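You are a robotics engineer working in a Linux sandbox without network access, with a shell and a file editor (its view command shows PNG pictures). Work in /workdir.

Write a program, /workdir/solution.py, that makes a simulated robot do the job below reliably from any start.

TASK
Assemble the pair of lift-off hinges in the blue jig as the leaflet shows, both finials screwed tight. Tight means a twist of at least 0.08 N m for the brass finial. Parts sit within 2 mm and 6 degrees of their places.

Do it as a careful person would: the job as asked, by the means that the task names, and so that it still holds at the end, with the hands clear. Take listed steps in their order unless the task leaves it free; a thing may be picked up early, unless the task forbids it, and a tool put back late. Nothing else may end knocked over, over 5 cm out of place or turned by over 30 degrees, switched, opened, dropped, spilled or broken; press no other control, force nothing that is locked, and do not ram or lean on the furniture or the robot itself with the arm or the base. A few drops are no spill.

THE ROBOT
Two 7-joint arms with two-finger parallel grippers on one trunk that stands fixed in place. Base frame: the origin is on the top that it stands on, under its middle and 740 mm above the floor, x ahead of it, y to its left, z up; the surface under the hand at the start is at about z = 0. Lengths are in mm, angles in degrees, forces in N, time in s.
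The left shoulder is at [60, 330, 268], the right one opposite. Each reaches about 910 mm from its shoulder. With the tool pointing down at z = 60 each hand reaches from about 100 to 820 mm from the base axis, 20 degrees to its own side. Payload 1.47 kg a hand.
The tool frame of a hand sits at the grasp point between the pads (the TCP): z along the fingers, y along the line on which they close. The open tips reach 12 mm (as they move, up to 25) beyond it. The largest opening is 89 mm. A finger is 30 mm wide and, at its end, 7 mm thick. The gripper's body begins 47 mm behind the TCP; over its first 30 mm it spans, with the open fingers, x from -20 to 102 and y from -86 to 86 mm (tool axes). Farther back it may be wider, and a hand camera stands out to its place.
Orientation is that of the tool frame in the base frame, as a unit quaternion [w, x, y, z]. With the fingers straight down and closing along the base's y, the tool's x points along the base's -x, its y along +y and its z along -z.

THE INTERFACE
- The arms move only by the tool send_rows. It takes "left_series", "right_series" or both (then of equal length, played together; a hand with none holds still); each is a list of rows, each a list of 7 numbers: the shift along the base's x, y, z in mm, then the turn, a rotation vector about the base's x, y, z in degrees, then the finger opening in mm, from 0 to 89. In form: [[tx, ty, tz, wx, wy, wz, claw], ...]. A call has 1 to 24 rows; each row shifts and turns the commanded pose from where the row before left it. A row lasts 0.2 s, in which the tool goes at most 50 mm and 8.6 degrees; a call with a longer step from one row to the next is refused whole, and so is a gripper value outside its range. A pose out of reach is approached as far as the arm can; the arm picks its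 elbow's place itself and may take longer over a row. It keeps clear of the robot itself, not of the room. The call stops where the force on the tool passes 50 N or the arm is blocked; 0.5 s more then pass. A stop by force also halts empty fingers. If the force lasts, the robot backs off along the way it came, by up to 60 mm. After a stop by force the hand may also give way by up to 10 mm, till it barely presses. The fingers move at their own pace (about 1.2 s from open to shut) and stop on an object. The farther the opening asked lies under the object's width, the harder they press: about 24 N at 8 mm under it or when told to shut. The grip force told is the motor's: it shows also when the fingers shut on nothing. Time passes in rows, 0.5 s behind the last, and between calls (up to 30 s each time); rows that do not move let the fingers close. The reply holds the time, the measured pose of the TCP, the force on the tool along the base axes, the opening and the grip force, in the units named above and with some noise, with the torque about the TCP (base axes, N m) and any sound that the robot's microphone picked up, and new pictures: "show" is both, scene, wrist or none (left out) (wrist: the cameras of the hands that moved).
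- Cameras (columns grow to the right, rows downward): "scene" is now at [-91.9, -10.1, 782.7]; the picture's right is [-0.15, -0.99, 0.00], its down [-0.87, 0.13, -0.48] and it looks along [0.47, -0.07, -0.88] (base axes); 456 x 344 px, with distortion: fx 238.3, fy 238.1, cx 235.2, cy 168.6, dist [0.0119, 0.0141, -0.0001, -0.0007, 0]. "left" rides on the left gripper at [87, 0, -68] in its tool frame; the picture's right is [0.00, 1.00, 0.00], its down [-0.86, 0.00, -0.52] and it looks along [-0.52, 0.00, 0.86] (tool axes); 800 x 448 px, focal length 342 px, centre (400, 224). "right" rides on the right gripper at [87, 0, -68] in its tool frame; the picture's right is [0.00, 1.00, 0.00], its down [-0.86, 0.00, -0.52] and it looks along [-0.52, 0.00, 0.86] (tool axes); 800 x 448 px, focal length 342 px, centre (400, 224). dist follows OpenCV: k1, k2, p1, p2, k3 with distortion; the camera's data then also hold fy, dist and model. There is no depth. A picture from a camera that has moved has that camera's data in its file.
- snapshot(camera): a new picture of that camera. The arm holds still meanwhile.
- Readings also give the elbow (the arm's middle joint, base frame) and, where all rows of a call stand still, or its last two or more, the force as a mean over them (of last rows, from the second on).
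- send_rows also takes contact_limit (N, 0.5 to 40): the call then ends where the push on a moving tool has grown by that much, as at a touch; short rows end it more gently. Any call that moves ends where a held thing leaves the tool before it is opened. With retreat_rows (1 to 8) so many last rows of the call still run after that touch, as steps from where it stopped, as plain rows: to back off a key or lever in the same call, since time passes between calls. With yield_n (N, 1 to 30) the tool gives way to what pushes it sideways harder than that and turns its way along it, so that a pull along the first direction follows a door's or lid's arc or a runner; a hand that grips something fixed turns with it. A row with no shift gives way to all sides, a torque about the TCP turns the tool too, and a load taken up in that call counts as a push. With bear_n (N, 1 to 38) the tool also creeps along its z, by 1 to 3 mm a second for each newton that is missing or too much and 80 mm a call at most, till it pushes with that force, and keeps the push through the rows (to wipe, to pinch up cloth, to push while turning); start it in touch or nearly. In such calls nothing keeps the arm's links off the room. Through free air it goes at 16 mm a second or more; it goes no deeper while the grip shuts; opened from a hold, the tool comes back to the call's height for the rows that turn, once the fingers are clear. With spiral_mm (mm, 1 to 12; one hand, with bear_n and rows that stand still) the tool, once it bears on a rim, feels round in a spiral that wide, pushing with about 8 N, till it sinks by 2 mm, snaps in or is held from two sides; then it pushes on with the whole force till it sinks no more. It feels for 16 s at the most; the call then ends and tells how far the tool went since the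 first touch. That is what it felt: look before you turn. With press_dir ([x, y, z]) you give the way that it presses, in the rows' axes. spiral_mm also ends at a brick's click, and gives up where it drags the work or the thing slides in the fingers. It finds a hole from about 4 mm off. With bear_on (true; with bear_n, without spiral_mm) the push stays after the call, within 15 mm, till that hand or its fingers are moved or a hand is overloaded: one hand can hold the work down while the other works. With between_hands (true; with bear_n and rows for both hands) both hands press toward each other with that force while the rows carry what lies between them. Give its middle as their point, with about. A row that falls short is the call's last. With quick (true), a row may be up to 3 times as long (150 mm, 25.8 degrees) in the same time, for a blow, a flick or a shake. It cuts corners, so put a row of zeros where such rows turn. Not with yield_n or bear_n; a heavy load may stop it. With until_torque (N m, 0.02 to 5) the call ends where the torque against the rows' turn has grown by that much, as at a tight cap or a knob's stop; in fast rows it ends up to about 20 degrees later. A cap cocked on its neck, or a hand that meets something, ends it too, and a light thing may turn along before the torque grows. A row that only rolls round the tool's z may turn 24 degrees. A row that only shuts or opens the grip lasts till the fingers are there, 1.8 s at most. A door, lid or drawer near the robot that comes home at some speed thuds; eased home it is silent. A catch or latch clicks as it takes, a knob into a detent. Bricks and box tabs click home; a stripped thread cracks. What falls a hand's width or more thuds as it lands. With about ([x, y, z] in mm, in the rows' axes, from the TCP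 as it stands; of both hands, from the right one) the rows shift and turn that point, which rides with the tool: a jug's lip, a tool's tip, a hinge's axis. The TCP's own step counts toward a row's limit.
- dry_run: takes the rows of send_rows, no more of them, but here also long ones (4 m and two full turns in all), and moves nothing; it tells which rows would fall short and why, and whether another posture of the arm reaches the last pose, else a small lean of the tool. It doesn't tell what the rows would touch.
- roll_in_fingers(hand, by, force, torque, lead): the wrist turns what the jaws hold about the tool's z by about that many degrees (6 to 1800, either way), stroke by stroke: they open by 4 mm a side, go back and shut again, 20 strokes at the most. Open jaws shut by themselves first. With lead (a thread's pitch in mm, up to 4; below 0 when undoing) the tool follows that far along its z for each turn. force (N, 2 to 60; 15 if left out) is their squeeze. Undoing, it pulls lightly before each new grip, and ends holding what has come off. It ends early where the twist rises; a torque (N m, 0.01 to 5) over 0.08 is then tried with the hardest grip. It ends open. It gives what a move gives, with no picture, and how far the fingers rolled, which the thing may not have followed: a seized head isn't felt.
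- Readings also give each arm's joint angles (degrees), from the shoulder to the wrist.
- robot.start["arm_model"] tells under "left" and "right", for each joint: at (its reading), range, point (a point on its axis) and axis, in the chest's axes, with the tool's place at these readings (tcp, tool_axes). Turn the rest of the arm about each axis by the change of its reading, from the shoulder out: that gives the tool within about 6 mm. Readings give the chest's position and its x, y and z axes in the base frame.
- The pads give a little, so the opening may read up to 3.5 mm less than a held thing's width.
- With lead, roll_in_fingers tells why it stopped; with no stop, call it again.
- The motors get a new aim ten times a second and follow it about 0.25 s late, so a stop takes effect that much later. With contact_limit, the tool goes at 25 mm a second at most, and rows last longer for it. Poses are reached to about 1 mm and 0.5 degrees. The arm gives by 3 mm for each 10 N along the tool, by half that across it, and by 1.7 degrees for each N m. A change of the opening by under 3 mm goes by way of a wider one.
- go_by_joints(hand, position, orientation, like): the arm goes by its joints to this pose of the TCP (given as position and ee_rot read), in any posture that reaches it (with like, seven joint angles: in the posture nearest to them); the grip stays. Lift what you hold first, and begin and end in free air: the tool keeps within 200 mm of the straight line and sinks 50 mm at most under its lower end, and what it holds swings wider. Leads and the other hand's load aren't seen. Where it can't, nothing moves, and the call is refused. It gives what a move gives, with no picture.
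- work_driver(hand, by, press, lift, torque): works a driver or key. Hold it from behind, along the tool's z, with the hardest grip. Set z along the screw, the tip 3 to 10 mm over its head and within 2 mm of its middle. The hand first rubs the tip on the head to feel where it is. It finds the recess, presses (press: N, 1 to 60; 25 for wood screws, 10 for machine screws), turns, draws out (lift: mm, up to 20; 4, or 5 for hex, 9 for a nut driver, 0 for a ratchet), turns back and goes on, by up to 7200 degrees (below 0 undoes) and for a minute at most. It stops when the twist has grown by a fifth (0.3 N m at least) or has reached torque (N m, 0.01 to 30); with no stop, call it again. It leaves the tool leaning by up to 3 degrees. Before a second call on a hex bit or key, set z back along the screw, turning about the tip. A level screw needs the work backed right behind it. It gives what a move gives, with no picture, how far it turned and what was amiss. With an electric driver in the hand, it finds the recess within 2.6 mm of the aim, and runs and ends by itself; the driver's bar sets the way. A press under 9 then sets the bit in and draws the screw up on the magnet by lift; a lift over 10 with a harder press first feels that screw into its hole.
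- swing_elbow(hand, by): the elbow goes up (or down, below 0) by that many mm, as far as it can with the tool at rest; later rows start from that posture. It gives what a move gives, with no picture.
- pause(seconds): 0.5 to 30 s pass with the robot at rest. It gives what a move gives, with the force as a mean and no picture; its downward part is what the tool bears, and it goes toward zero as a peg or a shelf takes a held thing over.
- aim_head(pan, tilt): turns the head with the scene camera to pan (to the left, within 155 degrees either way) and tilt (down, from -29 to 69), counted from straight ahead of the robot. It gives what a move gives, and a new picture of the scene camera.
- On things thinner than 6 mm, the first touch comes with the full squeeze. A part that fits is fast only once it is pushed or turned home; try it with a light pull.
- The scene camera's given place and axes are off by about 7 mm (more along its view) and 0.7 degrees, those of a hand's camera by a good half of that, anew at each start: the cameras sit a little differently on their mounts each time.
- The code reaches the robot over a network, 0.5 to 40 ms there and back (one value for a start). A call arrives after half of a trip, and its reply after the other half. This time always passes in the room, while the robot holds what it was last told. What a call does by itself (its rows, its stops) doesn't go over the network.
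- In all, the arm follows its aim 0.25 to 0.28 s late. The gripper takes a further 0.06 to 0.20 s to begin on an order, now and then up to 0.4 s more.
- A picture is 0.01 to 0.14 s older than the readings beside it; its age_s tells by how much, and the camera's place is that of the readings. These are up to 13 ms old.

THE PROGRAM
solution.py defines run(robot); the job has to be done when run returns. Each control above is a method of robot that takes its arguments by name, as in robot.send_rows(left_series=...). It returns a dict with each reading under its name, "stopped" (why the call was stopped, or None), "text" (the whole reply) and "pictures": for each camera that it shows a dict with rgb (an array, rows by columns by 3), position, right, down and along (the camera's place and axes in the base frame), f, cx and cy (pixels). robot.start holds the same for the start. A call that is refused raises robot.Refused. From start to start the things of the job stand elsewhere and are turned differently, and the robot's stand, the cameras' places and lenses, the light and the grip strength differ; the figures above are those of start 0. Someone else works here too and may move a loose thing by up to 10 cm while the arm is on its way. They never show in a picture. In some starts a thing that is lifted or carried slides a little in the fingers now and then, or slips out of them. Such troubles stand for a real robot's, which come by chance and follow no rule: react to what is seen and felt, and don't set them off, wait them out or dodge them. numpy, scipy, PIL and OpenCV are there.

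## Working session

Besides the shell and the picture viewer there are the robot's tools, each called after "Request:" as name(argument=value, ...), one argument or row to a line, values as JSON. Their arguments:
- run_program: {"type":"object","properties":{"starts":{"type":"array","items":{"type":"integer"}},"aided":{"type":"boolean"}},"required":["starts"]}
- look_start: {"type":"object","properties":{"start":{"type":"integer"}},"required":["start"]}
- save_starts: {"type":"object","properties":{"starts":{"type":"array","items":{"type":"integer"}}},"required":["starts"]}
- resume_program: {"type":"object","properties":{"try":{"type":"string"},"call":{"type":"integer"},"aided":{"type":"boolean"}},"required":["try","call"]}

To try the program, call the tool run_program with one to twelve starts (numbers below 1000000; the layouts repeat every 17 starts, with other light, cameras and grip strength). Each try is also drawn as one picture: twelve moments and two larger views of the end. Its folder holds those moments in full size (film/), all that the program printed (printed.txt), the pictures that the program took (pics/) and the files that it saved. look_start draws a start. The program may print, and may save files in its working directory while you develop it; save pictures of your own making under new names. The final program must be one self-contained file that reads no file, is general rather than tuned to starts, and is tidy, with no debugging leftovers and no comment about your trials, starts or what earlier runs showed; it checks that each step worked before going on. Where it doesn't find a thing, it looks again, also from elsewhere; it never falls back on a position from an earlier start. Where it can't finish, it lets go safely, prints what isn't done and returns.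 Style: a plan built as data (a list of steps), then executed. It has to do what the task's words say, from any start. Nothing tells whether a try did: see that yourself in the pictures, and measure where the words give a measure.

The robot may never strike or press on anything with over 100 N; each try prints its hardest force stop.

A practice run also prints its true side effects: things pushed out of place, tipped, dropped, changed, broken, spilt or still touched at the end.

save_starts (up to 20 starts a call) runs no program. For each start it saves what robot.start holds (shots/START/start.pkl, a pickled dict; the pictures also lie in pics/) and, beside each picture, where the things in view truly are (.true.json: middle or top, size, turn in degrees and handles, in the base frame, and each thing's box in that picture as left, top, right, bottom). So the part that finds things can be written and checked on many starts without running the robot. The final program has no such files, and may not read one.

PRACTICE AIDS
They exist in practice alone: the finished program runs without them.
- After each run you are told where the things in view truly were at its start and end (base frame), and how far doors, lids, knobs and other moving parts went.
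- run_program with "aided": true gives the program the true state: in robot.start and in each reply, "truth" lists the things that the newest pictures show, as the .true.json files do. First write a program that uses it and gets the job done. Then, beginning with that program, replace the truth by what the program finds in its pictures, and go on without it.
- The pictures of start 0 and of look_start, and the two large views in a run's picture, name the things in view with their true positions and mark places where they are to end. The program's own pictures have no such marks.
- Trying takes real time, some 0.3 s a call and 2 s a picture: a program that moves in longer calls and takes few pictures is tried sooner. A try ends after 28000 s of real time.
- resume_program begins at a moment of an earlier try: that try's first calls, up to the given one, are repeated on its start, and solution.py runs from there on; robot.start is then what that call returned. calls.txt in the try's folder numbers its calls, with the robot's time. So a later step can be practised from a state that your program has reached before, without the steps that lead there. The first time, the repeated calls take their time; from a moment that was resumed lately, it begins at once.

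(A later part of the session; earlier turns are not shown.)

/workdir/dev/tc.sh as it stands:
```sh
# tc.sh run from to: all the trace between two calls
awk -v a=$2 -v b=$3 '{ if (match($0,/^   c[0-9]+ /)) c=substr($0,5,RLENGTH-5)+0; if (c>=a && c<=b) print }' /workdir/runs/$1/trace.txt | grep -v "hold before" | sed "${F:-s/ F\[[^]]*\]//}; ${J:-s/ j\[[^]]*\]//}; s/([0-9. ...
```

```bash
cd /workdir; cat src/60_bench.py src/70_crew.py
```

```text
# ---------------------------------------------------------------- what stands on the table

# A part's place in the jig: its yaw at the left station, its height, and how far above that it begins to enter.
PLACES = {"frame leaf": (90, 10, 18), "pin": (0, 22, 35), "ring": (0, 57, 41), "door leaf": (-90, 10, 35),
          "finial": (0, 105, 4)}
# Where a part is first looked for, on the jig's left: its yaw, its middle, and how far round that it may lie.
STORES = {"frame leaf": (90, (20, 239, 58), 0), "pin": (0, (-85, 195, 46), 0), "ring": (0, (-85, 240, 27), 75),
          "door leaf": (0, (0, 240, 5), 720), "finial": (0, (0, 240, 13), 720)}
LOOSE = ("finial", "door leaf")
HOLDERS = (("rack", rack_shape, (20, 280, 0)), ("block", block_shape, (-85, 240, 0)))
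LEAFLET_MIDDLE, LEAFLET_LEAN = (230, 0, 134), 29.5
PATCH = vec(-290, -470, 0), vec(190, 470, 0)      # the corners of this job's patch of the table, from the jig
FREE_TOP = vec(-400, -590, 0), vec(380, 470, 0)   # the same for all of the table on which a part can roll about
KEEP_CLEAR = (((390, -700, 0), (490, 700, 500)),                                      # the wall
              ((-420, 470, 0), (390, 900, 45)), ((-420, 670, 0), (390, 900, 200)),    # the neighbours' things
              ((-420, -680, 0), (390, -900, 200)))
CONVINCING = 0.42                                 # the least merit at which a part counts as found


def name_of(kind, side):
    return f"{HANDS[side < 0]} {kind}"


class Part(Body):
    def __init__(self, kind, side, jig):
        (yaw, height, self.entry), (store_yaw, store, self.scatter) = PLACES[kind], STORES[kind]
        self.side, self.goal = side, jig @ Pose(turn(Z, side * yaw), (0, side * STATION, height))
        self.store = jig @ Pose(turn(Z, side * store_yaw), vec(1, side, 1) * store) @ Pose(None, -SHAPES[kind].middle)
        super().__init__(kind, SHAPES[kind], self.store)
        self.name = name_of(kind, side)
        self.sure, self.done = False, False      # whether its pose is known, and whether it is assembled
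        self.failures, self.misses = 0, 0        # how often a step with it went wrong, and how often it did not enter
        self.fumbles = collections.Counter()     # how often each sort of grasp was tried where it lies

    def off_goal(self):
        """How far it is from its place: aside and in height (mm), and in angle (degrees)."""
        shift = self.middle - self.goal.at(self.shape.middle)
        yaw, _, tilt = map(angle_between, self.pose.R.T, self.goal.R.T)
        if self.kind in ("pin", "ring"):
            tilt = min(tilt, 180 - tilt)
        return norm(shift[:2]), shift[2], max(tilt, yaw) if "leaf" in self.kind else tilt


class Bench:
    def __init__(self):
        self.table = Body("table", solid([((-200, -900, -40), (800, 900, 0))]), Pose())
        self.posts = [Body("robot", solid(rods=[(0, 70, 50), (0, 350, 42)]), Pose())]
        self.posts += [Body("robot", solid(rods=[(0, 14, 65), (0, 330, 51)]), Pose(None, SHOULDER * (1, side, 0)))
                       for side in SIDES]
        self.jig, self.fixtures, self.leaflet, self.limits, self.parts = Pose(None, (300, 0, 0)), [], [], [], {}

    def known(self, but=None):
        return [*self.posts, *self.fixtures, *self.leaflet, *(part for part in self.parts.values() if part is not but)]

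    def obstacles(self, but=None):
        return self.known(but) + self.limits

    def hinges(self):
        """The two hinges as they will stand in the end."""
        return [part.moved(part.goal) for part in self.parts.values()]

    def set_leaflet(self, pose):
        self.leaflet = [Body("leaflet", solid([((0, -212, -6), (170, 212, 297))]), pose)]

    def glimpse_jig(self, view):
        """Finds the jig roughly. The leaflet behind it, the wall and the neighbours' patches are kept clear of."""
        search = Search("jig", [view], self.posts)
        for spot in search.spots((100, -500, 12), (600, 500, 12), 5)[:1]:
            pose = search.standing(spot, (30, 30), 80, np.eye(3))[0]
            self.jig = Pose(pose.R, pose.p * (1, 1, 0))
            R = self.jig.R @ turn(Y, LEAFLET_LEAN)
            self.set_leaflet(Pose(R, self.jig.at(LEAFLET_MIDDLE) - R @ SHAPES["leaflet"].middle))
            self.limits = [Body("limit", solid([zone]), Pose(None, self.jig.p)) for zone in KEEP_CLEAR]
            return True
        return False

    def measure_fixtures(self, views):
        """Fits the jig, the racks and the blocks, and with them the hand cameras' places on their mounts."""
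        layout = [("jig", SHAPES["jig"], vec(0, 0, 0))]
        layout += [(kind, shape(side), place * vec(1, side, 1)) for kind, shape, place in HOLDERS for side in SIDES]
        plates, calibrations = Shape(), list(dict.fromkeys(view.calibration for view in views))
        for _, shape, place in layout:
            plates.box(*(shape.boxes[0] + place), "top")

        def fitted(pose, mounts, reaches):
            for calibration, mount in zip(calibrations, mounts):
                calibration.mount = mount
            whole = Body("jig", plates, Pose(pose.R, pose.p * (1, 1, 0)), FLAT)
            fit([whole], views, reaches, calibrations=calibrations, spacing=5)
            bodies = [Body(kind, shape, whole.pose @ Pose(None, place), np.divide(FLAT, 5))
                      for kind, shape, place in layout]
            fit(bodies, views, (3, 2, 2), calibrations=calibrations, spacing=3)
            support = np.mean([body.support for body in bodies])
            return support, bodies, [calibration.mount for calibration in calibrations]

        search = Search("jig", views, self.posts)
        rough = search.standing(self.jig.at(search.shape.middle), (40, 40), 10, self.jig.R)[0]
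        best = fitted(rough, np.zeros((2, 6)), (16, 12, 8, 6, 4))
        for shift in (5 * Y, -5 * Y, 5 * X, -5 * X, 12 * Y, -12 * Y):
            again = fitted(best[1][0].pose.shifted(shift), np.divide(best[2], 2), (12, 8, 6, 4))
            best = max(best, again, key=lambda result: result[0])
        support, self.fixtures, _ = fitted(best[1][0].pose, best[2], (3,))
        self.jig = self.fixtures[0].pose
        if support < 0.55:
            raise Trouble("the pictures do not show the jig clearly")

    def measure_leaflet(self, views, scene):
        search = Search("leaflet", [scene, *views], self.posts)
        poses = search.standing(self.jig.at(LEAFLET_MIDDLE), (110, 220), 20, self.jig.R @ turn(Y, LEAFLET_LEAN))
        sheets = [Body("leaflet", search.shape, pose, (10, 10, 0.3, 1, 0.05, 2)) for pose in poses[:3]]
        for sheet in sheets:
            fit([sheet], views, (20, 14, 8, 4, 2), spacing=5)
        self.set_leaflet(max(sheets, key=lambda sheet: sheet.support).pose)

    def list_parts(self, views):
        self.parts = {}
        for kind in PLACES:
            for side in SIDES:
                part = self.parts[kind, side] = Part(kind, side, self.jig)
                part.sure = self.recognise(part, views, [] if part.scatter else [part.store], part.middle, part.scatter)
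            left, right = self.parts[kind, 1], self.parts[kind, -1]
            if left.middle[1] < right.middle[1]:
                left.pose, left.sure, right.pose, right.sure = right.pose, right.sure, left.pose, left.sure

    def measure_hinge(self, side, views, screens=()):
        """Fits what is assembled at a station, where it has a little play. Returns how far its top stands aside."""
        stack = [part for part in self.parts.values() if part.side == side and part.done]
        if not stack:
            return np.zeros(3)
        bodies = [part.moved(part.pose, (0.5, 0.5, 0.01, 0.01, 0.01, 1)) for part in stack]
        fit(bodies, views, (6, 4, 2, 2), [*self.fixtures[:1], *screens], spacing=1.5)
        shown = [body.pose.p - part.goal.p for part, body in zip(stack, bodies)
                 if body.support > 0.45 and part.kind != "ring"]
        aside = ([stack[-1].pose.p - stack[-1].goal.p] + shown)[-1] * (1, 1, 0)
        for part in stack:
            part.pose = part.goal.shifted(aside)
        return aside

    def review(self, views):
        """Finds all the loose parts anew."""
        for part in self.parts.values():
            if part.scatter and not part.done:
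                part.sure = self.recognise(part, views, [part.pose], part.middle, 130)

    def recognise(self, part, views, guesses, centre, reach):
        """Seeks the part at the guessed poses, and by its colour within reach of centre. Tells whether it is found."""
        known, found = self.known(part), []
        for pose in guesses:
            middle = pose.at(part.shape.middle)
            body = Search(part.kind, views, known, middle).confirm(pose, (1, 1, 1, 0.5, 0.5, 1))
            if body.merit > CONVINCING and norm(body.middle - middle) < 5:
                found.append((body.merit + 0.03, body))
                centre, reach = middle, min(reach, 1.5 * part.shape.length) * (middle[2] < 40)
        corners = self.jig.p + (PATCH if reach > 300 else FREE_TOP)
        lo, hi = np.clip(centre - reach, *corners), np.clip(centre + reach, *corners)
        for bottom, top in ((3, 51), (57, 123)) if reach else ():
            for spot in Search(part.kind, views, known).spots((*lo[:2], bottom), (*hi[:2], top))[:4]:
                body = Search(part.kind, views, known, spot).part_at(spot)
                found.append((body.merit, body))
            if any(merit > CONVINCING for merit, _ in found):
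                break
        merit, body = max(found, key=lambda pair: pair[0], default=(0, None))
        if merit > CONVINCING:
            part.pose = body.pose
        return merit > CONVINCING


# ---------------------------------------------------------------- both arms: getting about, and looking

# The views over one half of the patch: the point looked at from the jig, the TCP's height, its yaw and its lean.
OVERVIEW = (((-40, 300), 280, 90, 25), ((-10, 130), 175, 50, 12), ((-30, 230), 170, 135, 10),
            ((-70, 200), 280, 180, 15), ((-50, 60), 260, 215, 15), ((-20, 300), 190, 255, 20))
# What is looked at, from the jig, when a part has left the patch.
OUTSKIRTS = ((300, 330, 0), (300, -300, 0), (300, -500, 0), (0, -520, 0), (-280, -500, 0),
             (-300, -140, 0), (-300, 140, 0), (-280, 430, 0), (30, 420, 0), (110, 0, 0))


def viewpoint(target, R, height):
    """The tool's pose, with these axes and at this height, from which its camera looks at target."""
    sight, eye = R @ MOUNT.R @ vec(0, -0.15, 1), R @ MOUNT.p
    return Pose(R, target - eye + sight * (height + eye[2] - target[2]) / sight[2])


def hidden_share(part, eye, screens):
    points = part.pose.at(part.shape.skin[0][:30])
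    return np.any([body.shape.hides(body.pose.local(points), body.pose.local(eye)) for body in screens], axis=0).mean()


class Crew:
    def __init__(self, robot, bench):
        self.robot, self.bench = robot, bench
        self.arms = [Arm(robot, name) for name in HANDS]

    def other(self, arm):
        return self.arms[arm is self.arms[0]]

    def holder(self, part):
        return next((arm for arm in self.arms if arm.load is part), None)

    def room(self, arm, pose, enough=15.0):
        """How far the hand and its load would stay from everything else."""
        others = [*self.bench.obstacles(arm.load), self.other(arm).hand]
        return min(body.room(others, enough) for body in arm.bodies(pose))

    def raised(self, arm, pose):
        """The pose, lifted till hand and load pass over all that stands on the table."""
        tops = [part.heights.max() for part in self.bench.parts.values() if not self.holder(part)]
        lowest = min(body.heights.min() for body in arm.bodies(pose))
        return pose.shifted(max(max([110, *tops]) + 18 - lowest, 0) * Z)

    def route(self, arm, goal, beyond=()):
        """Rows that go up, over and down to goal, from where the arm can also reach the poses beyond; or None."""
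        start, end = self.raised(arm, arm.aim), self.raised(arm, goal)
        hub, tight = vec(300, arm.side * 130, 290), ((start, self.room(arm, start)), (end, max(self.room(arm, end), 3)))

        def clear(pose):
            margin = min(10, *(room - 1 + 0.05 * norm(pose.p - near.p) for near, room in tight))
            return self.room(arm, pose, 10) >= margin

        for vias, other_way in itertools.product(([], [Pose(start.R, hub), Pose(end.R, hub)]), (False, True)):
            legs = [start, *vias, end, goal, *beyond]
            up, over, down, further = (arm.sweep(legs[:count], other_way=other_way)
                                       for count in (1, 2 + len(vias), 3 + len(vias), None))
            if all(map(clear, over[len(up):])) and arm.can_follow(further):
                return down
        return None

    def ready(self, arm):
        """Lifts the hand over everything; empty fingers open, out of the camera's sight."""
        above = self.raised(arm, arm.aim)
        if above.p[2] > arm.aim.p[2] + 3:
            arm.move(above, 25)
        if not arm.load and arm.claw < 85:
            arm.grip(89)

    def park(self, arm):
        """Takes the hand up and out to its side, and eases the arm there."""
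        outward = np.clip(430 + arm.side * self.bench.jig.p[1], 380, 520)
        place = Pose(attitude(arm.side * 90), (280, arm.side * outward, 320))
        if norm(arm.aim.step_to(place)) > 30:
            self.ready(arm)
            arm.follow(self.route(arm, place) or arm.sweep([arm.aim.shifted(max(300 - arm.aim.p[2], 0) * Z)]))
        if norm(arm.aim.step_to(place)) > 30 or np.abs(np.subtract(arm.joints, EASY_JOINTS)).max() > 60:
            arm.unwind(place)

    def make_way_for(self, arm):
        if not self.other(arm).load:
            self.park(self.other(arm))

    def reach_for(self, options):
        """The rows to the first of the options (arm, goal, poses beyond, ...) that can be reached, and that option."""
        for option in itertools.islice(options, 40):
            arm, goal, beyond = option[:3]
            self.make_way_for(arm)
            rows = self.route(arm, goal, beyond)
            if rows:
                return rows, option
        raise Stuck("no arm finds a way there")

    def scene(self):
        """Pictures of the head's camera: as it stands, and then turned to other sides."""
        yield View(self.robot.snapshot(camera="scene")["pictures"]["scene"], Calibration())
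        for pan in (0, 25, -25):
            yield View(self.robot.aim_head(pan=pan, tilt=58)["pictures"]["scene"], Calibration())

    def overview(self, veer=0.0):
        views = []
        for arm in self.arms:
            self.park(self.other(arm))
            self.ready(arm)
            for (x, y), height, yaw, lean in OVERVIEW:
                target = self.bench.jig.at((x, y * arm.side, 10))
                pose = viewpoint(target, attitude((yaw - veer) * arm.side, lean), height)
                rows = self.route(arm, pose.shifted(max(200 - norm(arm.wrist(pose)[:2]), 0) * X))
                if rows:
                    arm.follow(rows)
                    views.append(arm.look())
        return views

    def look_round(self, part, distance=150):
        """Three views of the place where the part is thought to be, from different sides."""
        target, known = part.middle, self.bench.known(part)
        arm = min(self.arms, key=lambda arm: norm(arm.wrist(Pose(DOWN, target))) + 0.1 * norm(arm.aim.p - target))
        self.make_way_for(arm)
        self.ready(arm)
        options, views = [], []
        for yaw, lean, height in itertools.product(range(0, 360, 30), (-15, 0, 20), (100, 165, 230)):
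            pose = viewpoint(target, attitude(yaw, lean), height)
            eye = pose.at(MOUNT.p)
            cost = arm.strain(pose) + abs(norm(eye - target) - distance) / 120 + 2 * hidden_share(part, eye, known)
            options.append((cost, pose, eye - target))

        def rank(option):
            return option[0] + sum(max(2 - angle_between(option[2], view.camera.p - target) / 22, 0) for view in views)

        for _ in range(3):
            options.sort(key=rank)
            rows, _ = self.reach_for((arm, pose, []) for _, pose, _ in options if self.room(arm, pose) >= 15)
            arm.follow(rows)
            views.append(arm.look())
        return views

    def side_poses(self, holder):
        """Poses from which the other hand sees a held part, best along the line on which the fingers shut."""
        arm, part, options = self.other(holder), holder.load, []
        screens = [holder.hand, *(body for body in self.bench.known(part) if body.gap(part.middle) < 120)]
        own_sight = unit(holder.pose.at(MOUNT.p) - part.middle)
        stances = itertools.product(range(0, 360, 20), (45, 60), range(0, 360, 45), (140, 180))
        for bearing, slope, roll, distance in stances:
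            R = turn(Z, bearing) @ turn(Y, slope) @ attitude(roll)
            pose = Pose(R, part.middle - R @ (55, 0, distance))
            cost, eye = arm.strain(pose), pose.at(MOUNT.p)
            if cost < 1.2:
                sight = unit(eye - part.middle)
                cost += 3 * hidden_share(part, eye, screens)
                cost += (sight @ own_sight) ** 2 - 0.6 * abs(sight @ holder.pose.R[:, 1])
                options.append((cost + distance / 200 + 0.2 * part.failures * RANDOM.random(), pose))
        return (pose for _, pose in sorted(options, key=lambda option: option[0]) if self.room(arm, pose, 18) >= 18)

    def side_view(self, holder):
        arm = self.other(holder)
        self.ready(arm)
        arm.follow(self.reach_for((arm, pose, []) for pose in self.side_poses(holder))[0])
        view = arm.look()
        self.park(arm)
        return view

    def find(self, part):
        """Looks for a part where it was last, then all over the patch, then wherever it can have rolled."""
        part.sure = (self.find_near(part, 130) or self.find_on_patch(part, 0)
                     or self.find_afar(part) or self.find_on_patch(part, 25))
        if not part.sure:
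            raise Trouble(f"the {part.name} is nowhere to be seen")

    def find_on_patch(self, part, veer):
        return self.bench.recognise(part, self.overview(veer), [], part.middle, 1000) and self.find_near(part, 40)

    def find_afar(self, part):
        for spot in sorted(self.bench.jig.at(OUTSKIRTS), key=lambda spot: norm(spot - part.middle)):
            try:
                views = self.look_round(part.moved(Pose(None, spot)), 280)
            except Stuck:
                continue
            if self.bench.recognise(part, views, [], spot, 200) and self.find_near(part, 40):
                return True
        return False

    def find_near(self, part, reach):
        views, guesses = self.look_round(part), [part.pose]
        if norm((part.pose.p - part.goal.p)[:2]) < 30:
            aside = self.bench.measure_hinge(part.side, views, [part])
            guesses += [part.goal.shifted(aside + height * Z) for height in range(0, min(part.entry, 18) + 1, 4)]
        if norm((part.pose.p - part.store.p)[:2]) < 30 and not part.scatter:
            guesses.append(part.store)
        return self.bench.recognise(part, views, guesses, part.middle, reach)
```

```bash
cd /workdir; cat src/20_shapes.py src/50_arm.py; cat dev/trace.py
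```

```text
# ---------------------------------------------------------------- the things of the job (mm)
# The jig's axes: x across it, y along it to the left. A part's z is its axis as assembled,
# from its lower end; a leaf's x points from the knuckle to the plate.

BLOCK_TOP, STATION = 24.0, 66.0
KNUCKLE, LEAF_HEIGHT, RING_HEIGHT, PIN_LENGTH = 47.0, 100.0, 6.0, 76.0


def slotted_blocks(shape, side, floor, top, walls, slots, pockets):
    for spans, gap in ((slots, 4.2), (pockets, 10.2)):
        for (y0, y1), half in itertools.product(spans, (1, -1)):
            shape.box((half * gap, side * y0, floor), (half * 17, side * y1, top), "top")
    for y0, y1 in walls:
        shape.box((-17, side * y0, floor), (17, side * y1, top), "top")


def jig_shape():
    shape = Shape()
    shape.box((-36, -149.9, 0.8), (36, 149.9, 9.3))
    for side in SIDES:
        slotted_blocks(shape, side, 9, 28, [(18.3, 23.8), (118.2, 123.6)],
                       [(25.5, 55.8), (76.2, 116.5)], [(57.5, 74.5)])
        for x in (-26, 26):
            shape.box((x - 6, side * 134, 9), (x + 6, side * 146, 16), None)
    return shape


def rack_shape(side):
    shape = Shape()
    shape.box((-27.8, -87.7, 0.8), (27.8, 87.7, 7.6))
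    slotted_blocks(shape, side, 7, 36.5, [(-77.4, -71.9), (-9.9, -4.4), (18.4, 23.9), (75.8, 81.4)],
                   [(-51.7, -11.5), (25.6, 55.8)], [(-70.1, -53.3), (57.4, 74.2)])
    return shape


def block_shape(side):
    shape = Shape()
    shape.box((-20.1, -70.1, 0.8), (20.1, 70.1, BLOCK_TOP))
    shape.circle((0, side * 45, BLOCK_TOP), 4)
    return shape


def leaf_shape(knuckle_from, width, hole_columns):
    shape = Shape()
    shape.rod(knuckle_from, knuckle_from + KNUCKLE, 8, [(8, 0.5), (7.5, 0), (5.3, 0), (4.2, 1.1)])
    shape.box((8.2, -1.5, 0), (width, 1.5, LEAF_HEIGHT))
    outer, inner = hole_columns
    for (x, z), y in itertools.product(((outer, 12), (inner, 37), (inner, 63), (outer, 88)), (1.5, -1.5)):
        shape.circle((x, y, z), 2, Y)
    return shape


def pin_shape():
    shape = Shape()
    shape.rod(0, PIN_LENGTH, 3.9, [(3.9, 0.9), (3, 0)])
    return shape


def ring_shape():
    shape = Shape(bore=4.5)
    shape.rod(0, RING_HEIGHT, 7.9, [(7.9, 0.1), (4.5, 0)])
    return shape


def finial_shape():
    shape = Shape()
    shape.rod(0, 6, 3.3, [(3, 0)])
    shape.rod(5, 19, 8.3, [(8.3, 0.8)])
    shape.domes.append((19, 7.5))
    return shape


def solid(boxes=(), rods=()):
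    shape = Shape()
    shape.rods = list(rods)
    for a, b in boxes:
        shape.box(a, b)
    return shape


SHAPES = {"frame leaf": leaf_shape(0, 50, (38, 29)), "door leaf": leaf_shape(53, 40, (30, 22)),
          "pin": pin_shape(), "ring": ring_shape(), "finial": finial_shape(),
          "jig": jig_shape(), "leaflet": solid([((0, -210, 0), (1.5, 210, 297))])}
FIXTURES = ("jig", "rack", "block")
COLOURS = {"frame leaf": "steel", "door leaf": "steel", "pin": "steel", "ring": "brass", "finial": "brass",
           "jig": "blue", "leaflet": "paper"}


def tip_reach(opening):
    """How far the finger tips stand beyond the TCP: the fingers swing on 55 mm links."""
    return math.sqrt(55 ** 2 - ((min(opening, 89) - 18) / 2) ** 2) - 30


@functools.lru_cache(maxsize=None)
def hand_shape(opening, whole=True):
    """The fingers with their links and, for the whole hand, its body, camera and wrist, in the tool's axes."""
    tip, half, boxes = tip_reach(opening), opening / 2, [((-20, -50, -80), (20, 50, -47))]
    for s in (1, -1):
        boxes += [((-15.5, s * half, tip - 40), (15.5, s * (half + 7), tip)),
                  ((-10, s * half, tip - 40), (10, s * (half + 13), tip - 14)),
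                  ((-17, s * (half + 2), tip - 54), (17, s * (half + 20), tip - 36)),
                  ((-17, s * (half + 8), -75), (17, s * (half + 43), tip - 50))]
    if not whole:
        return solid(boxes)
    boxes += [((-40, -62, -150), (40, 62, -77)), ((-62, -35, -145), (-30, 35, -92)), ((40, -46, -105), (106, 46, -50))]
    return solid(boxes, [(-325, -150, 55)])


# ---------------------------------------------------------------- one arm

DOWN = np.diag([-1.0, 1, -1])
SHOULDER = vec(60, 330, 268)
EASY_JOINTS = [0, -35, 0, 130, 0, 85, -90]
# What a grasp is good for: assembly, a change of hands, standing a part up, moving it, or only pushing it along.
FIT, PASS, STAND, SHIFT, PUSH = range(5)


class Trouble(Exception):
    """Something did not go as planned."""


class Stuck(Trouble):
    """An arm does not get to where it should."""


def attitude(yaw, lean=0.0):
    """Tool axes with the fingers down, turned by yaw, and leaning so that they point to the camera's side."""
    return turn(Z, yaw) @ turn(Y, lean) @ DOWN


def swing_and_twist(R):
    """Tool axes as a rotation vector that tips the fingers from the vertical, and a yaw."""
    swing = to_rotvec(rotation_between(-Z, R[:, 2]))
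    level = from_rotvec(-swing) @ R @ DOWN
    return swing, math.degrees(math.atan2(level[1, 0], level[0, 0]))


class Arm:
    def __init__(self, robot, name):
        self.robot, self.name, self.side = robot, name, 1 if name == "left" else -1
        self.calibration, self.camera_gaps = Calibration(), []
        self.load, self.hold, self.use = None, None, None    # what it holds, its pose in the tool's axes, and what for
        self.hold_width, self.hold_view = None, None         # the opening and the picture when the hold was known
        self.read(robot.start)
        self.aim, self.claw = self.pose, min(self.opening, 89.0)

    def read(self, reply):
        w, x, y, z = reply[self.name + "_ee_rot"]
        self.pose = Pose(Rotation.from_quat([x, y, z, w]).as_matrix(), reply[self.name + "_position"])
        self.opening, self.joints = reply[self.name + "_width"], reply[self.name + "_joint angles"]
        self.stopped = reply["stopped"]
        if self.load:
            self.load.pose = self.pose @ self.hold

    def wrist(self, pose):
        """Where the wrist stands from the shoulder: ahead, to the outer side, and above."""
        return pose.at((0, 0, -247)) * (1, self.side, 1) - SHOULDER

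    def bearing(self, pose):
        ahead, outward, _ = self.wrist(pose)
        return math.degrees(math.atan2(-outward, ahead))

    def strain(self, pose):
        """A guess at how awkward a pose is for the arm; above 1 it may be out of reach."""
        (swing, yaw), wrist = swing_and_twist(pose.R), self.wrist(pose)
        roll = (yaw * self.side + 0.6 * self.bearing(pose) + 10) % 360 - 180
        span = norm(wrist - 76 * unit(wrist * (1, 1, 0)))
        strain = ((roll / 160) ** 4 + (norm(swing) / 90) ** 2 + max(210 - norm(wrist[:2]), 0) / 45
                  + max(150 - span, 0) / 40 + max(span - 500, 0) / 70)
        return strain + 3 * max(strain - 1.5, 0)

    def bodies(self, pose):
        """The hand and its load with the TCP at this pose."""
        hand = Body("hand", hand_shape(round(self.opening if self.load else self.claw)), pose)
        return [hand, self.load.moved(pose @ self.hold)] if self.load else [hand]

    @property
    def hand(self):
        return self.bodies(self.pose)[0]

    def sweep(self, path, step=40.0, spin=8.4, other_way=False):
        """The poses, one for each row, along a path. Wide turns go the way that the last joint has room for."""
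        poses, roll = [self.aim], self.joints[6]
        for goal in path:
            start = poses[-1]
            (swing, yaw), (end_swing, end_yaw) = swing_and_twist(start.R), swing_and_twist(goal.R)
            roll += 0.6 * (self.bearing(goal) - self.bearing(start))
            twist = (end_yaw - yaw + 180) % 360 - 180
            if abs(twist) > 25:
                ways = sorted((twist, twist - math.copysign(360, twist)), key=lambda way: abs(roll + self.side * way))
                twist = ways[other_way]
            roll += self.side * twist
            count = math.ceil(max(1, norm(goal.p - start.p) / step, (norm(end_swing - swing) + abs(twist)) / spin))
            for share in np.arange(1, count + 1) / count:
                R = from_rotvec(swing + (end_swing - swing) * share) @ attitude(yaw + twist * share)
                poses.append(Pose(R, start.p + (goal.p - start.p) * share))
        return poses[1:]

    def rows(self, poses):
        return [[*map(float, b.p - a.p), *map(float, to_rotvec(b.R @ a.R.T)), float(self.claw)]
                for a, b in zip([self.aim, *poses], poses)]

    def can_follow(self, poses):
        corners = poses[::-math.ceil(len(poses) / 24)][::-1]
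        try:
            return "every row is in reach" in self.robot.dry_run(**{self.name + "_series": self.rows(corners)})["text"]
        except self.robot.Refused:
            return False

    def follow(self, poses, **options):
        """Sends the rows. Tells whether all of them ran."""
        for first in range(0, len(poses), 24):
            start, batch = self.pose, poses[first:first + 24]
            self.read(self.robot.send_rows(**{self.name + "_series": self.rows(batch)}, **options))
            miss = self.pose.step_to(batch[-1])
            if not self.stopped and (norm(miss[:3]) > 10 or norm(miss[3:]) > 5):
                self.stopped = f"the {self.name} arm fell short of its aim"
            self.aim = self.pose if self.stopped else batch[-1]
            if self.load:
                self.watch_load(start, near_things=bool(options))
            if self.stopped:
                return False
        return True

    def watch_load(self, start, near_things):
        """Raises Trouble if the fingers have shut further. Near other things, it may be those that they hold now."""
        part, narrower = self.load, self.opening < self.hold_width - 2.5
        if self.opening < 1.2 or "left the tool" in (self.stopped or "") or narrower and near_things:
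            behind = unit(start.p - self.pose.p) * min(60, norm(start.p - self.pose.p))
            self.load, part.pose = None, part.pose.shifted(vec(*behind[:2], 10 - part.middle[2]))
            self.grip(min(self.hold_width + 20, 89))
            raise Trouble(f"the {part.name} has slipped out of the {self.name} hand")
        if narrower:
            self.use, self.hold_width = SHIFT, self.opening
            raise Trouble(f"the {part.name} has turned in the {self.name} hand")

    def go(self, poses):
        if not self.follow(poses):
            raise Stuck(self.stopped)

    def move(self, goal, step=40.0):
        self.go(self.sweep([goal], step))

    def feel(self, goal, force, step=3.0):
        """Goes slowly toward goal. Tells whether a touch ended the way."""
        return not self.follow(self.sweep([goal], step, 2.0), contact_limit=force)

    def creep(self, goal, trust=0.0):
        """A slow move through free air, after which the aim is corrected by this share of the arm's error."""
        if self.feel(goal, 7, 5):
            raise Trouble(f"the {self.name} hand met something on its way")
        self.aim = self.aim.toward(self.pose, trust)

    def unwind(self, goal):
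        """Goes to a pose in free air by the joints, if it can, into the posture that leaves them most room."""
        x, y, z, w = map(float, Rotation.from_matrix(goal.R).as_quat())
        with contextlib.suppress(self.robot.Refused):
            self.read(self.robot.go_by_joints(hand=self.name, position=goal.p.tolist(), orientation=[w, x, y, z],
                                              like=EASY_JOINTS))
            self.aim = self.pose

    def grip(self, opening):
        self.claw = opening
        self.follow([self.aim])

    def look(self):
        view = View(self.robot.snapshot(camera=self.name)["pictures"][self.name], self.calibration, self.opening)
        self.camera_gaps.append(self.pose.p - (view.given @ MOUNT.inv()).p)
        self.calibration.shift = np.mean(self.camera_gaps, axis=0)
        return view


# ---- development tracing (not part of the final program)
import pickle, time, builtins, traceback
np.set_printoptions(suppress=True, precision=2, linewidth=200)
LOG=[]; EVENTS=[]; _T=open('trace.txt','w'); _t0=time.time(); STATE=dict(calls=0,truth=[],job=None)
def say(*a):
    builtins.print(*a,file=_T,flush=True)
def print(*a):
    say('!!',*a); builtins.print(f"[c{STATE['calls']}]",*a)
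def P(p): return f"{np.round(p.p,1)} r{np.round(to_rotvec(p.R),1)}"
class Spy:
    def __init__(s,robot): s._r=robot
    def __getattr__(s,n):
        v=getattr(s._r,n)
        if n in('start','Refused'): return v
        def call(**k):
            STATE['calls']+=1
            r=v(**k)
            if n=='dry_run' and 'every row is in reach' not in r['text']: say('      dry:',r['text'].replace(' hand would fall short','').replace(' (1 is at the shoulder)','').split('(',1)[-1][:110].replace('\n',' '))
            if n=='roll_in_fingers': say('   roll',STATE['calls'],{a:b for a,b in r.items() if not a.startswith(('left_','right_','chest','head','text','pictures','truth'))},r[k['hand']+'_position'])
            if r.get('truth'): STATE['truth']=r['truth']
            return r
        return call
_follow=Arm.follow
def follow(s,poses,**k):
    try: return _follow(s,poses,**k)
    finally:
        r=s.last; e=s.pose.p-poses[-1].p; sw,tw=swing_and_twist(s.pose.R)
        say(f"   c{STATE['calls']} {s.name[0]} t{r['time']} n{len(poses)} p{np.round(s.pose.p,1)} y{tw*s.side%360:.0f} l{norm(sw):.0f} e{np.round(e,1)} F{r[s.name+'_wrist_force']} w{s.opening} j{[round(j) for j in s.joints]}",*k.values(),'TOUCH' if 'changed by as much' in (s.stopped or '') else (s.stopped or '')[:190],{a:b for a,b in r.items() if not a.startswith(('left','right','chest','head','time','text','pictures','truth','stop'))} or '')
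Arm.follow=follow
_watch=Arm.watch_load
def watch(s,*a,**k):
    w,st,hw=s.opening,s.stopped,s.hold_width
    try: _watch(s,*a,**k)
    except Trouble: say(f'   lost: opening {w} of {hw} {(st or "")[:90]}'); raise
Arm.watch_load=watch
_read=Arm.read
def read(s,r): s.last=r; _read(s,r)
Arm.read=read
_View=View.__init__
def vinit(s,picture,calibration,opening=None):
    _View(s,picture,calibration,opening); s.index=len(LOG); job=STATE['job']
    LOG.append(dict(pic={k:v for k,v in picture.items() if k!='rgb'},png=cv2.imencode('.png',np.asarray(picture['rgb']))[1],cal=calibration,opening=opening,call=STATE['calls'],truth=STATE['truth'],
        parts={k:(p.pose.R,p.pose.p,p.done) for k,p in job.bench.parts.items()},
        arms=[(a.pose.R,a.pose.p,a.opening,a.load and (a.load.kind,a.load.side,a.hold.R,a.hold.p,a.use)) for a in job.crew.arms]))
    say(f'   c{STATE["calls"]} view {s.index}')
View.__init__=vinit
def true_of(b):
    T=[t for t in STATE['truth'] if b.kind in t['name']]
    if not T: return ''
    t=min(T,key=lambda t:norm(b.middle-t['centre'])); return f"| true {t['centre']} yaw {t['yaw']} tilt {t['tilt']}"
def B(b): return f"{b.kind} mid {b.middle.round(1)} tilt {angle_between(b.pose.R[:,2],Z):.1f} az {math.degrees(math.atan2(b.pose.R[1,2],b.pose.R[0,2])):.0f} sup {b.support:.2f} merit {b.merit:.2f}"
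def wrap(cls,name,before=None,after=None):
    f=getattr(cls,name)
    def g(s,*a,**k):
        t=time.process_time()
        if before: say(before(s,*a))
        r=f(s,*a,**k)
        if after: say(after(s,r,*a),f'({time.process_time()-t:.1f}s)')
        return r
    setattr(cls,name,g)
_depth=[0]
_judge,_part_at=Search.judge,Search.part_at
def judge(s,pose,*a,**k):
    b=_judge(s,pose,*a,**k)
    if not _depth[0] and s.views: say('      judge',[v.index for v in s.views],B(b),'moved',(b.middle-pose.at(b.shape.middle)).round(1))
    return b
def part_at(s,spot):
    _depth[0]+=1
    try: b=_part_at(s,spot)
    finally: _depth[0]-=1
    say('      spot',spot.round(0),[v.index for v in s.views],B(b)); return b
Search.judge,Search.part_at=judge,part_at
wrap(Job,'attempt',lambda s,step,*p:f"=== {step} {[x.name for x in p]} c{STATE['calls']} real {time.time()-_t0:.0f}")
wrap(Bench,'recognise',None,lambda s,r,p,*a:f"  recognise {r} {B(p)[:-20]} {true_of(p)}")
wrap(Bench,'measure_fixtures',None,lambda s,r,v:f"  jig {P(s.jig)} {[round(float(b.support),2) for b in s.fixtures]} {v[0].calibration.mount} {v[-1].calibration.mount}")
wrap(Bench,'measure_leaflet',None,lambda s,r,*a:f"  leaflet {P(s.leaflet[0].pose)}")
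def hold_text(s,r,arm,V):
    return f"  hold after  {P(arm.hold)} {[v.index for v in V]} sup {r.support:.2f} mid {arm.load.middle.round(1)} tilt {angle_between(arm.load.pose.R[:,2],Z):.1f} {true_of(arm.load)}"
_drift=drift
def drift(b,v,e):
    d=_drift(b,v,e); say(f'  drift {b.kind} {v.index} {e.index} {d:.2f}'); return d
wrap(Arm,'unwind',lambda s,g:f'  unwind {s.name} from {s.pose.p.round()} {s.joints}',lambda s,r,g:f'  unwound c{STATE["calls"]} t{s.last["time"]} {s.joints} {s.stopped}')
wrap(Job,'check_hold',lambda s,arm,*a:f"  hold before {P(arm.hold)}",hold_text)
wrap(Crew,'side_view',lambda s,a:'- side view',lambda s,r,a:f'  side view {r.index} from {(r.camera.p-a.load.middle).round()}')
wrap(Job,'clasp',lambda s,arm,p,g:f"  clasp {arm.name} use {g.use} cost {g.cost:.2f} hold {P(g.hold)}")
wrap(Job,'approach',None,lambda s,r,p,w:f"  approach {r[0].name} use {r[1].use} cost {r[1].cost:.1f} open {r[1].opening:.0f} stroke {r[1].stroke} room {r[1].room(p,s.bench.obstacles(p)):.1f}")
for n in('take','hand_over','set_down','carry_to_station'): wrap(Job,n,lambda s,*a,n=n:f"- {n}")
wrap(Bench,'measure_hinge',None,lambda s,r,*a:f'  hinge aside {r.round(1)}')
wrap(Crew,'find',lambda s,p:f"- find {p.name}")
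wrap(Job,'lower',None,lambda s,r,arm,t,a:f"  short {r:.1f} off {(arm.pose.p-t.p).round(1)}")
wrap(Job,'nudge',lambda s,f:'- nudge')
wrap(Job,'inspect',None,lambda s,r,side:'\n'.join(f"  final {p.name} off {np.round(p.off_goal(),1)} d{(p.middle-p.goal.at(p.shape.middle)).round(1)} sup {p.support:.2f} {true_of(p)}" for p in s.bench.parts.values() if p.side==side and p.kind!='pin'))
_init=Job.__init__
def jinit(s,robot): _init(s,robot); STATE['job']=s
Job.__init__=jinit
def savelog():
    b=STATE['job'].bench
    for e in LOG: c=e.pop('cal'); e.update(mount=c.mount,shift=c.shift,cam=id(c))
    pickle.dump(dict(views=LOG,fixtures=[(f.pose.R,f.pose.p) for f in b.fixtures],leaflet=[(f.pose.R,f.pose.p) for f in b.leaflet]),open('log.pkl','wb'))
_run=run
def run(robot):
    try: _run(Spy(robot))
    except Exception: say(traceback.format_exc()); raise
    finally:
        builtins.print('calls',STATE['calls'],'pictures',len(LOG),'real',round(time.time()-_t0),'cpu',round(time.process_time())); savelog()
```

```bash
cd /workdir; ls runs/031_start75 runs/031_start75/film; cat runs/031_start75/printed.txt | head -40; sh dev/tc.sh 031_start75 285 340
```

```text
runs/031_start75:
calls.txt
film
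film.png
log.pkl
pics
printed.txt
solution.py
trace.txt

runs/031_start75/film:
00_0s.png
01_18s.png
02_48s.png
03_107s.png
04_160s.png
05_207s.png
06_261s.png
07_326s.png
08_408s.png
09_541s.png
10_729s.png
11_864s.png
[c306] seat: the left door leaf does not enter
calls 464 pictures 89 real 1095 cpu 133
c285 view 52
hold after [ 25.3 -23.6 16.6] r[-61.7 -74. 62.6] [51, 52, 50] sup 0.73 mid [350.4 2.5 224.4] tilt 45.0 
c286 l n1 p[377. 20.8 220.4] y230 l45 e[ 0.6 1.8 -0.8] w31.2 
c287 r n4 p[322.1 -46.1 279.7] y51 l45 e[ 0.7 -0.5 2.3] w24.1 7 
c288 r n7 p[333.2 -29.1 255.4] y51 l45 e[-2.2 0.6 -0.7] w24.1 7 
clasp right use 0 cost 0.00 hold [26. 0. 96.5] r[ 0. -180. -0.]
c289 r n1 p[333.3 -28.9 255.8] y50 l45 e[-2.1 0.8 -0.3] w2.8 
c290 l n1 p[376.7 20.4 220.5] y230 l45 e[ 0.3 1.4 -0.7] w45.2 
c291 l n6 p[403.2 51. 264.1] y230 l45 e[-0.4 -0.5 0.4] w45.2 
c292 view 53
c293 view 54
hold after [25.3 0. 96.3] r[ -0.2 -179. -0.2] [53, 54] sup 0.62 mid [349.9 2. 224. ] tilt 45.4 
c294 l n1 p[403. 50.7 263.8] y230 l45 e[-0.6 -0.8 0.1] w88.8 
c297 l n25 p[277.6 509.5 321.8] y90 l0 e[-2.4 -0.1 1.8] w88.8 
- carry_to_station
c299 r n14 p[329.6 125.1 173.7] y90 l1 e[0.1 3. 1.9] w2.8 
c300 view 55
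drift door leaf 55 53 0.29
hold after [25.7 -0. 96.3] r[ -0.2 -179. -0.2] [55] sup 0.69 mid [329.9 133.1 126.9] tilt 0.1 
hinge aside [ 0.6 -0. 0. ] 
c301 r n3 p[329.4 120.3 159.7] y90 l1 e[-0.7 1.6 0.9] w2.8 7 
c302 r n3 p[330.6 118.6 149.3] y90 l1 e[ 0.5 -0.1 0.5] w2.8 7 
c303 r n2 p[331.1 121.5 148. ] y90 l1 e[ 1. -0.2 3.2] w2.8 7 
c304 r n7 p[328.7 120.3 133.8] y90 l1 e[-1.4 -1.4 0. ] w2.8 10 
c305 r n10 p[329.2 121.4 128.4] y90 l1 e[-0.3 -0.3 22.1] w2.8 10 TOUCH 
short 21.6 off [-0.3 -0.3 21.6] 
c306 r n7 p[329.2 121.3 164. ] y90 l1 e[ 0. -0.1 0.6] w2.8 20 
!! seat: the left door leaf does not enter
- carry_to_station
c308 r n5 p[330.1 119.4 171.5] y90 l1 e[ 0.6 -2.3 -0.3] w2.8 
c309 view 56
- side view
c311 l n12 p[191. 136.7 251.5] y110 l45 e[-0.7 1.5 -0.5] w88.8 
c312 view 57
c314 l n12 p[278.2 509.6 320.3] y90 l0 e[-1.8 -0. 0.3] w88.8 
side view 57 from [-151. -87. 170.] 
c315 r n1 p[330.4 119.3 171.3] y90 l1 e[ 0.9 -2.4 -0.5] w2.8 
c316 view 58
hold after [ 21.5 -0.2 101.8] r[ 0.1 177.7 0.3] [58, 57] sup 0.69 mid [330.3 125.6 119.9] tilt 3.6 
hinge aside [-0.2 -0.3 -0. ] 
c317 r n3 p[328.9 115.9 163.1] y90 l2 e[-0.1 -1.2 0.2] w2.8 7 
c318 r n3 p[329. 117. 152.4] y90 l2 e[ 0. -0.1 -0.5] w2.8 7 
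c319 r n1 p[328.5 119.2 148.4] y90 l2 e[-0.5 -0.9 -0.5] w2.8 7 
c320 r n6 p[329. 121.1 138.6] y90 l2 e[0. 1. 0.7] w2.8 10 
c321 r n10 p[329.5 121.4 111.2] y90 l2 e[-0.1 1.3 0.8] w2.8 10 
short 0.3 off [-0.1 1.3 0.3] 
c322 r n1 p[328.8 121. 110.7] y90 l2 e[-0.8 0.9 0.3] w16.8 
c323 r n5 p[329.6 120.1 175.3] y90 l2 e[ 0. 0. -0.1] w16.8 
c324 view 59
hinge aside [ 0.4 0.4 -0. ] 
judge [59] door leaf mid [329.5 130.2 58.8] tilt 0.1 az 166 sup 0.74 merit 0.64 moved [-0.7 0.2 -1.2]
=== seat ['right door leaf'] c324 real 831
- take
c326 r n1 p[329.4 120.4 175.6] y90 l2 e[-0.2 0.3 0.2] w44.1 
c327 r n16 p[ 202.3 -261. 71.5] y7 l15 e[-0.2 0.2 0. ] w44.1 
approach right use 1 cost 1.4 open 44 stroke None room 5.3 
c328 view 60
judge [60] door leaf mid [ 233.4 -273. 6.2] tilt 90.1 az -7 sup 0.77 merit 0.76 moved [-0.9 0.3 -0. ]
c329 r n6 p[ 200.6 -260.5 45.3] y7 l15 e[-1. 0.4 0.8] w44.1 7 
c330 r n3 p[ 201.5 -260.7 32.4] y7 l15 e[-0.1 0.2 -0.1] w44.1 7 
c331 r n7 p[ 202.4 -260.6 27. ] y7 l15 e[0.8 0.3 4.5] w44.1 6 TOUCH 
c332 r n1 p[ 202.4 -260.6 27. ] y7 l15 e[ 0. 0. -0.7] w44.1 
clasp right use 1 cost 1.35 hold [ 11.8 -23.7 21.1] r[-71.2 -85.7 54.7]
c333 r n1 p[ 202. -260.2 28. ] y7 l15 e[-0.4 0.4 0.3] w31.2 
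c334 r n7 p[ 201.3 -260.9 61.7] y7 l15 e[-1.1 -0.3 -1. ] w31.2 20 
- hand_over
c338 r n35 p[366.6 -30.5 207.9] y230 l45 e[0. 1.6 0.5] w31.2 
c339 l n1 p[278.2 509.5 320.4] y90 l0 e[-1.8 -0.1 0.4] w24.5 
```

```bash
cd /workdir; cat dev/off.py | head -80; F='s/xx//' sh dev/tc.sh 031_start75 303 307; grep -n "left pin\|left ring" runs/031_start75/trace.txt | head; tail -30 runs/031_start75/trace.txt | cut -c1-170
```

```text
import os,sys,pickle,time,glob
os.system(f'cd /workdir; cat src/[1-9]*.py > /tmp/lib{os.getpid()}.tmp; mv /tmp/lib{os.getpid()}.tmp /tmp/lib0.py'); sys.path.insert(0,'/tmp'); sys.dont_write_bytecode=True
from lib0 import *
np.set_printoptions(suppress=True, precision=2, linewidth=200)
class Log:
    def __init__(s,run):
        s.d=pickle.load(open(f'/workdir/runs/{run}/log.pkl','rb')); s.cals={}; s.cache={}; s.e=s.d['views']
    def view(s,i):
        if i not in s.cache:
            e=s.e[i]; c=s.cals.setdefault(e['cam'],Calibration()); c.shift=e['shift']; c.mount=e['mount']
            s.cache[i]=View(dict(e['pic'],rgb=cv2.imdecode(e['png'],1)),c,e['opening']); s.cache[i].index=i
        return s.cache[i]
    def views(s,*I): return [s.view(i) for i in I]
    def bench(s,i):
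        b=Bench(); F=[Pose(*p) for p in s.d['fixtures']]; b.jig=F[0]
        shapes=[('jig',SHAPES['jig'])]+[(k,sh(side)) for k,sh,_ in HOLDERS for side in(1,-1)]
        b.fixtures=[Body(k,sh,p) for (k,sh),p in zip(shapes,F)]; b.set_leaflet(Pose(*s.d['leaflet'][0]))
        for k,(R,p,done) in s.e[i]['parts'].items():
            q=b.parts[k]=Part(*k,b.jig); q.pose=Pose(R,p); q.done=done
        return b
    def arms(s,i):
        return [(Pose(R,p),w,l and (l[0],l[1],Pose(l[2],l[3]),l[4])) for R,p,w,l in s.e[i]['arms']]
def B(b): return f"{b.kind} mid {b.middle.round(1)} tilt {angle_between(b.pose.R[:,2],Z):.1f} az {math.degrees(math.atan2(b.pose.R[1,2],b.pose.R[0,2])):.0f} sup {b.support:.2f} merit {b.merit:.2f}"
def P(p): return f"{np.round(p.p,1)} r{np.round(to_rotvec(p.R),1)}"
def draw(v,bodies,scale=1,im=None,col=(0,255,0),others=()):
    if im is None: im=cv2.resize(np.ascontiguousarray((255*(v.rgb[...,::-1]/255.)**0.7).astype(np.uint8)),None,fx=scale,fy=scale,interpolation=cv2.INTER_CUBIC)
    for b in bodies:
        p,_=b.shape.outline(b.pose.local(v.camera.p),1.5); p=b.pose.at(p); p=p[v.sees(p,[*bodies,*others])]
        for q in (v.project(p)+.5)*scale: im[int(q[1]),int(q[0])]=col
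    return im
def crop(v,bodies,size=160,scale=2,at=None,others=()):
    im=draw(v,bodies,scale,others=others); c=v.project(bodies[0].middle if at is None else at)*scale
    return cv2.getRectSubPix(im,(size*scale,size*scale),(float(int(c[0])),float(int(c[1]))))
def mosaic(ims,out='/tmp/m.png',cols=4):
    h=max(i.shape[0] for i in ims); w=max(i.shape[1] for i in ims); rows=-(-len(ims)//cols)
    o=np.zeros((rows*(h+2),cols*(w+2),3),np.uint8)
    for k,i in enumerate(ims): o[k//cols*(h+2):k//cols*(h+2)+i.shape[0],k%cols*(w+2):k%cols*(w+2)+i.shape[1]]=i
    cv2.imwrite(out,o)
def plan_view(bodies,centre,half=110,scale=3,extra=()):
    im=np.full((2*half*scale,2*half*scale,3),255,np.uint8)
    def px(p): return ((np.c_[centre[1]-p[:,1],centre[0]-p[:,0]]+half)*scale).astype(int)
    for b,col in [(b,None) for b in bodies]+list(extra):
        sh=b.shape
        if col is None:
            for lo,hi in sh.boxes:
                c=b.pose.at([(x,y,z) for x in(lo[0],hi[0]) for y in(lo[1],hi[1]) for z in(lo[2],hi[2])]); g=int(max(230-c[:,2].max()*4,60))
                h=cv2.convexHull(px(c)); cv2.fillConvexPoly(im,h,(g,g,g)); cv2.polylines(im,[h],True,(0,0,0))
        if col is not None or sh.rods:
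            p=b.pose.at(sh.probes); p=p[p[:,2]<(45 if b.kind=='hand' else 400)]
            for q in px(p): cv2.circle(im,tuple(map(int,q)),1,col or (0,0,0),-1)
    return im
c303 r n2 p[331.1 121.5 148. ] y90 l1 e[ 1. -0.2 3.2] F[-0.1, -1.6, 3.8] w2.8 7 
c304 r n7 p[328.7 120.3 133.8] y90 l1 e[-1.4 -1.4 0. ] F[-1, 1.2, 0.2] w2.8 10 
c305 r n10 p[329.2 121.4 128.4] y90 l1 e[-0.3 -0.3 22.1] F[-0.1, 2.4, 0.8] w2.8 10 TOUCH 
short 21.6 off [-0.3 -0.3 21.6] 
c306 r n7 p[329.2 121.3 164. ] y90 l1 e[ 0. -0.1 0.6] F[-0.7, 0.5, 0.5] w2.8 20 
!! seat: the left door leaf does not enter
- carry_to_station
210:=== seat ['left pin'] c162 real 673
282:=== seat ['left ring'] c210 real 719
602:  final left ring off [0.3 0.  0.2] d[-0.3  0.1  0. ] sup 0.64 
  hinge aside [0.2 0.1 0. ] (0.1s)
      judge [80, 82, 81] finial mid [330.8  13.7 120.6] tilt 0.1 az -117 sup 0.54 merit 0.45 moved [ 0.2  0.2 -2. ]
      judge [80, 82, 81] finial mid [330.8  13.5 118.2] tilt 0.1 az 135 sup 0.66 merit 0.61 moved [ 0.9 -0.3 -0.1]
      judge [80, 82, 81] finial mid [330.8  13.7 120.4] tilt 0.1 az 19 sup 0.54 merit 0.46 moved [ 0.8 -0.1 -1.9]
  recognise True finial mid [330.8  13.5 118.2] tilt 0.1 az 135  (0.8s)
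=== check ['left finial'] c441 real 1073
   c443 r t833.9 n13 p[ 279.8 -380.9  317.8] y90 l0 e[-0.2 -0.9 -2.2] F[0.6, -1.0, -0.5] w89.0 j[-12, -51, -1, 142, 0, 89, -102]  
   c445 l t837.6 n15 p[341.6 146.  164. ] y180 l15 e[-0.6 -0.1 -1. ] F[-0.3, 0.9, 0.5] w88.5 j[33, -10, -4, 138, 7, 66, 26]  
   c446 view 83
   c448 l t841.4 n16 p[327.8 133.9 165.4] y90 l15 e[-1.6  0.6  0.4] F[0.5, -0.1, -0.3] w88.5 j[46, -14, -2, 142, -13, 64, -39]  
   c449 view 84
   c452 l t847.9 n27 p[328.7 159.  165.7] y270 l15 e[-0.7  0.   0.7] F[0.7, 0.1, 0.1] w88.5 j[18, -30, 6, 158, 23, 49, 100]  
   c453 view 85
  final left frame leaf off [0.4 0.5 0.4] d[-0.2  0.4  0.5] sup 0.70 
  final left ring off [0.3 0.  0.2] d[-0.3  0.1  0. ] sup 0.64 
  final left door leaf off [0.4 0.4 1.4] d[-0.2  0.3  0.4] sup 0.68 
  final left finial off [0.6 0.5 0.1] d[0.2 0.6 0.5] sup 0.68  (0.6s)
=== check ['right finial'] c453 real 1084
   c455 l t852.2 n16 p[342.3  13.1 166.3] y180 l15 e[-0.5 -0.6  1.3] F[0.5, 0.2, -0.2] w88.5 j[31, 4, 12, 122, 10, 66, 39]  
   c456 view 86
   c458 l t856.0 n16 p[329.7   0.6 165.8] y90 l15 e[-0.3 -0.3  0.8] F[0.0, 0.2, -0.3] w88.5 j[36, 5, 20, 120, -11, 67, -28]  
   c459 view 87
   c461 l t859.8 n16 p[317.6  13.3 165.2] y0 l15 e[ 0.5 -0.4  0.2] F[0.7, -0.4, -0.4] w88.5 j[39, -13, 17, 144, -13, 40, -115]  
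   c462 view 88
  final right frame leaf off [0.6 0.1 0.8] d[-0.5  0.3  0.1] sup 0.62 
  final right ring off [0.5 0.6 0.2] d[0.5 0.1 0.6] sup 0.69 
  final right door leaf off [0.3 0.1 1.4] d[ 0.  -0.3  0.1] sup 0.63 
  final right finial off [0.6 0.4 0.6] d[ 0.6 -0.   0.4] sup 0.68  (0.8s)
=== leave [] c462 real 1093
   c464 l t863.9 n16 p[277.  506.  321.8] y90 l0 e[-3.  -3.6  1.8] F[0.0, 0.2, -0.6] w88.5 j[2, -46, -27, 135, -19, 88, -106]  
```

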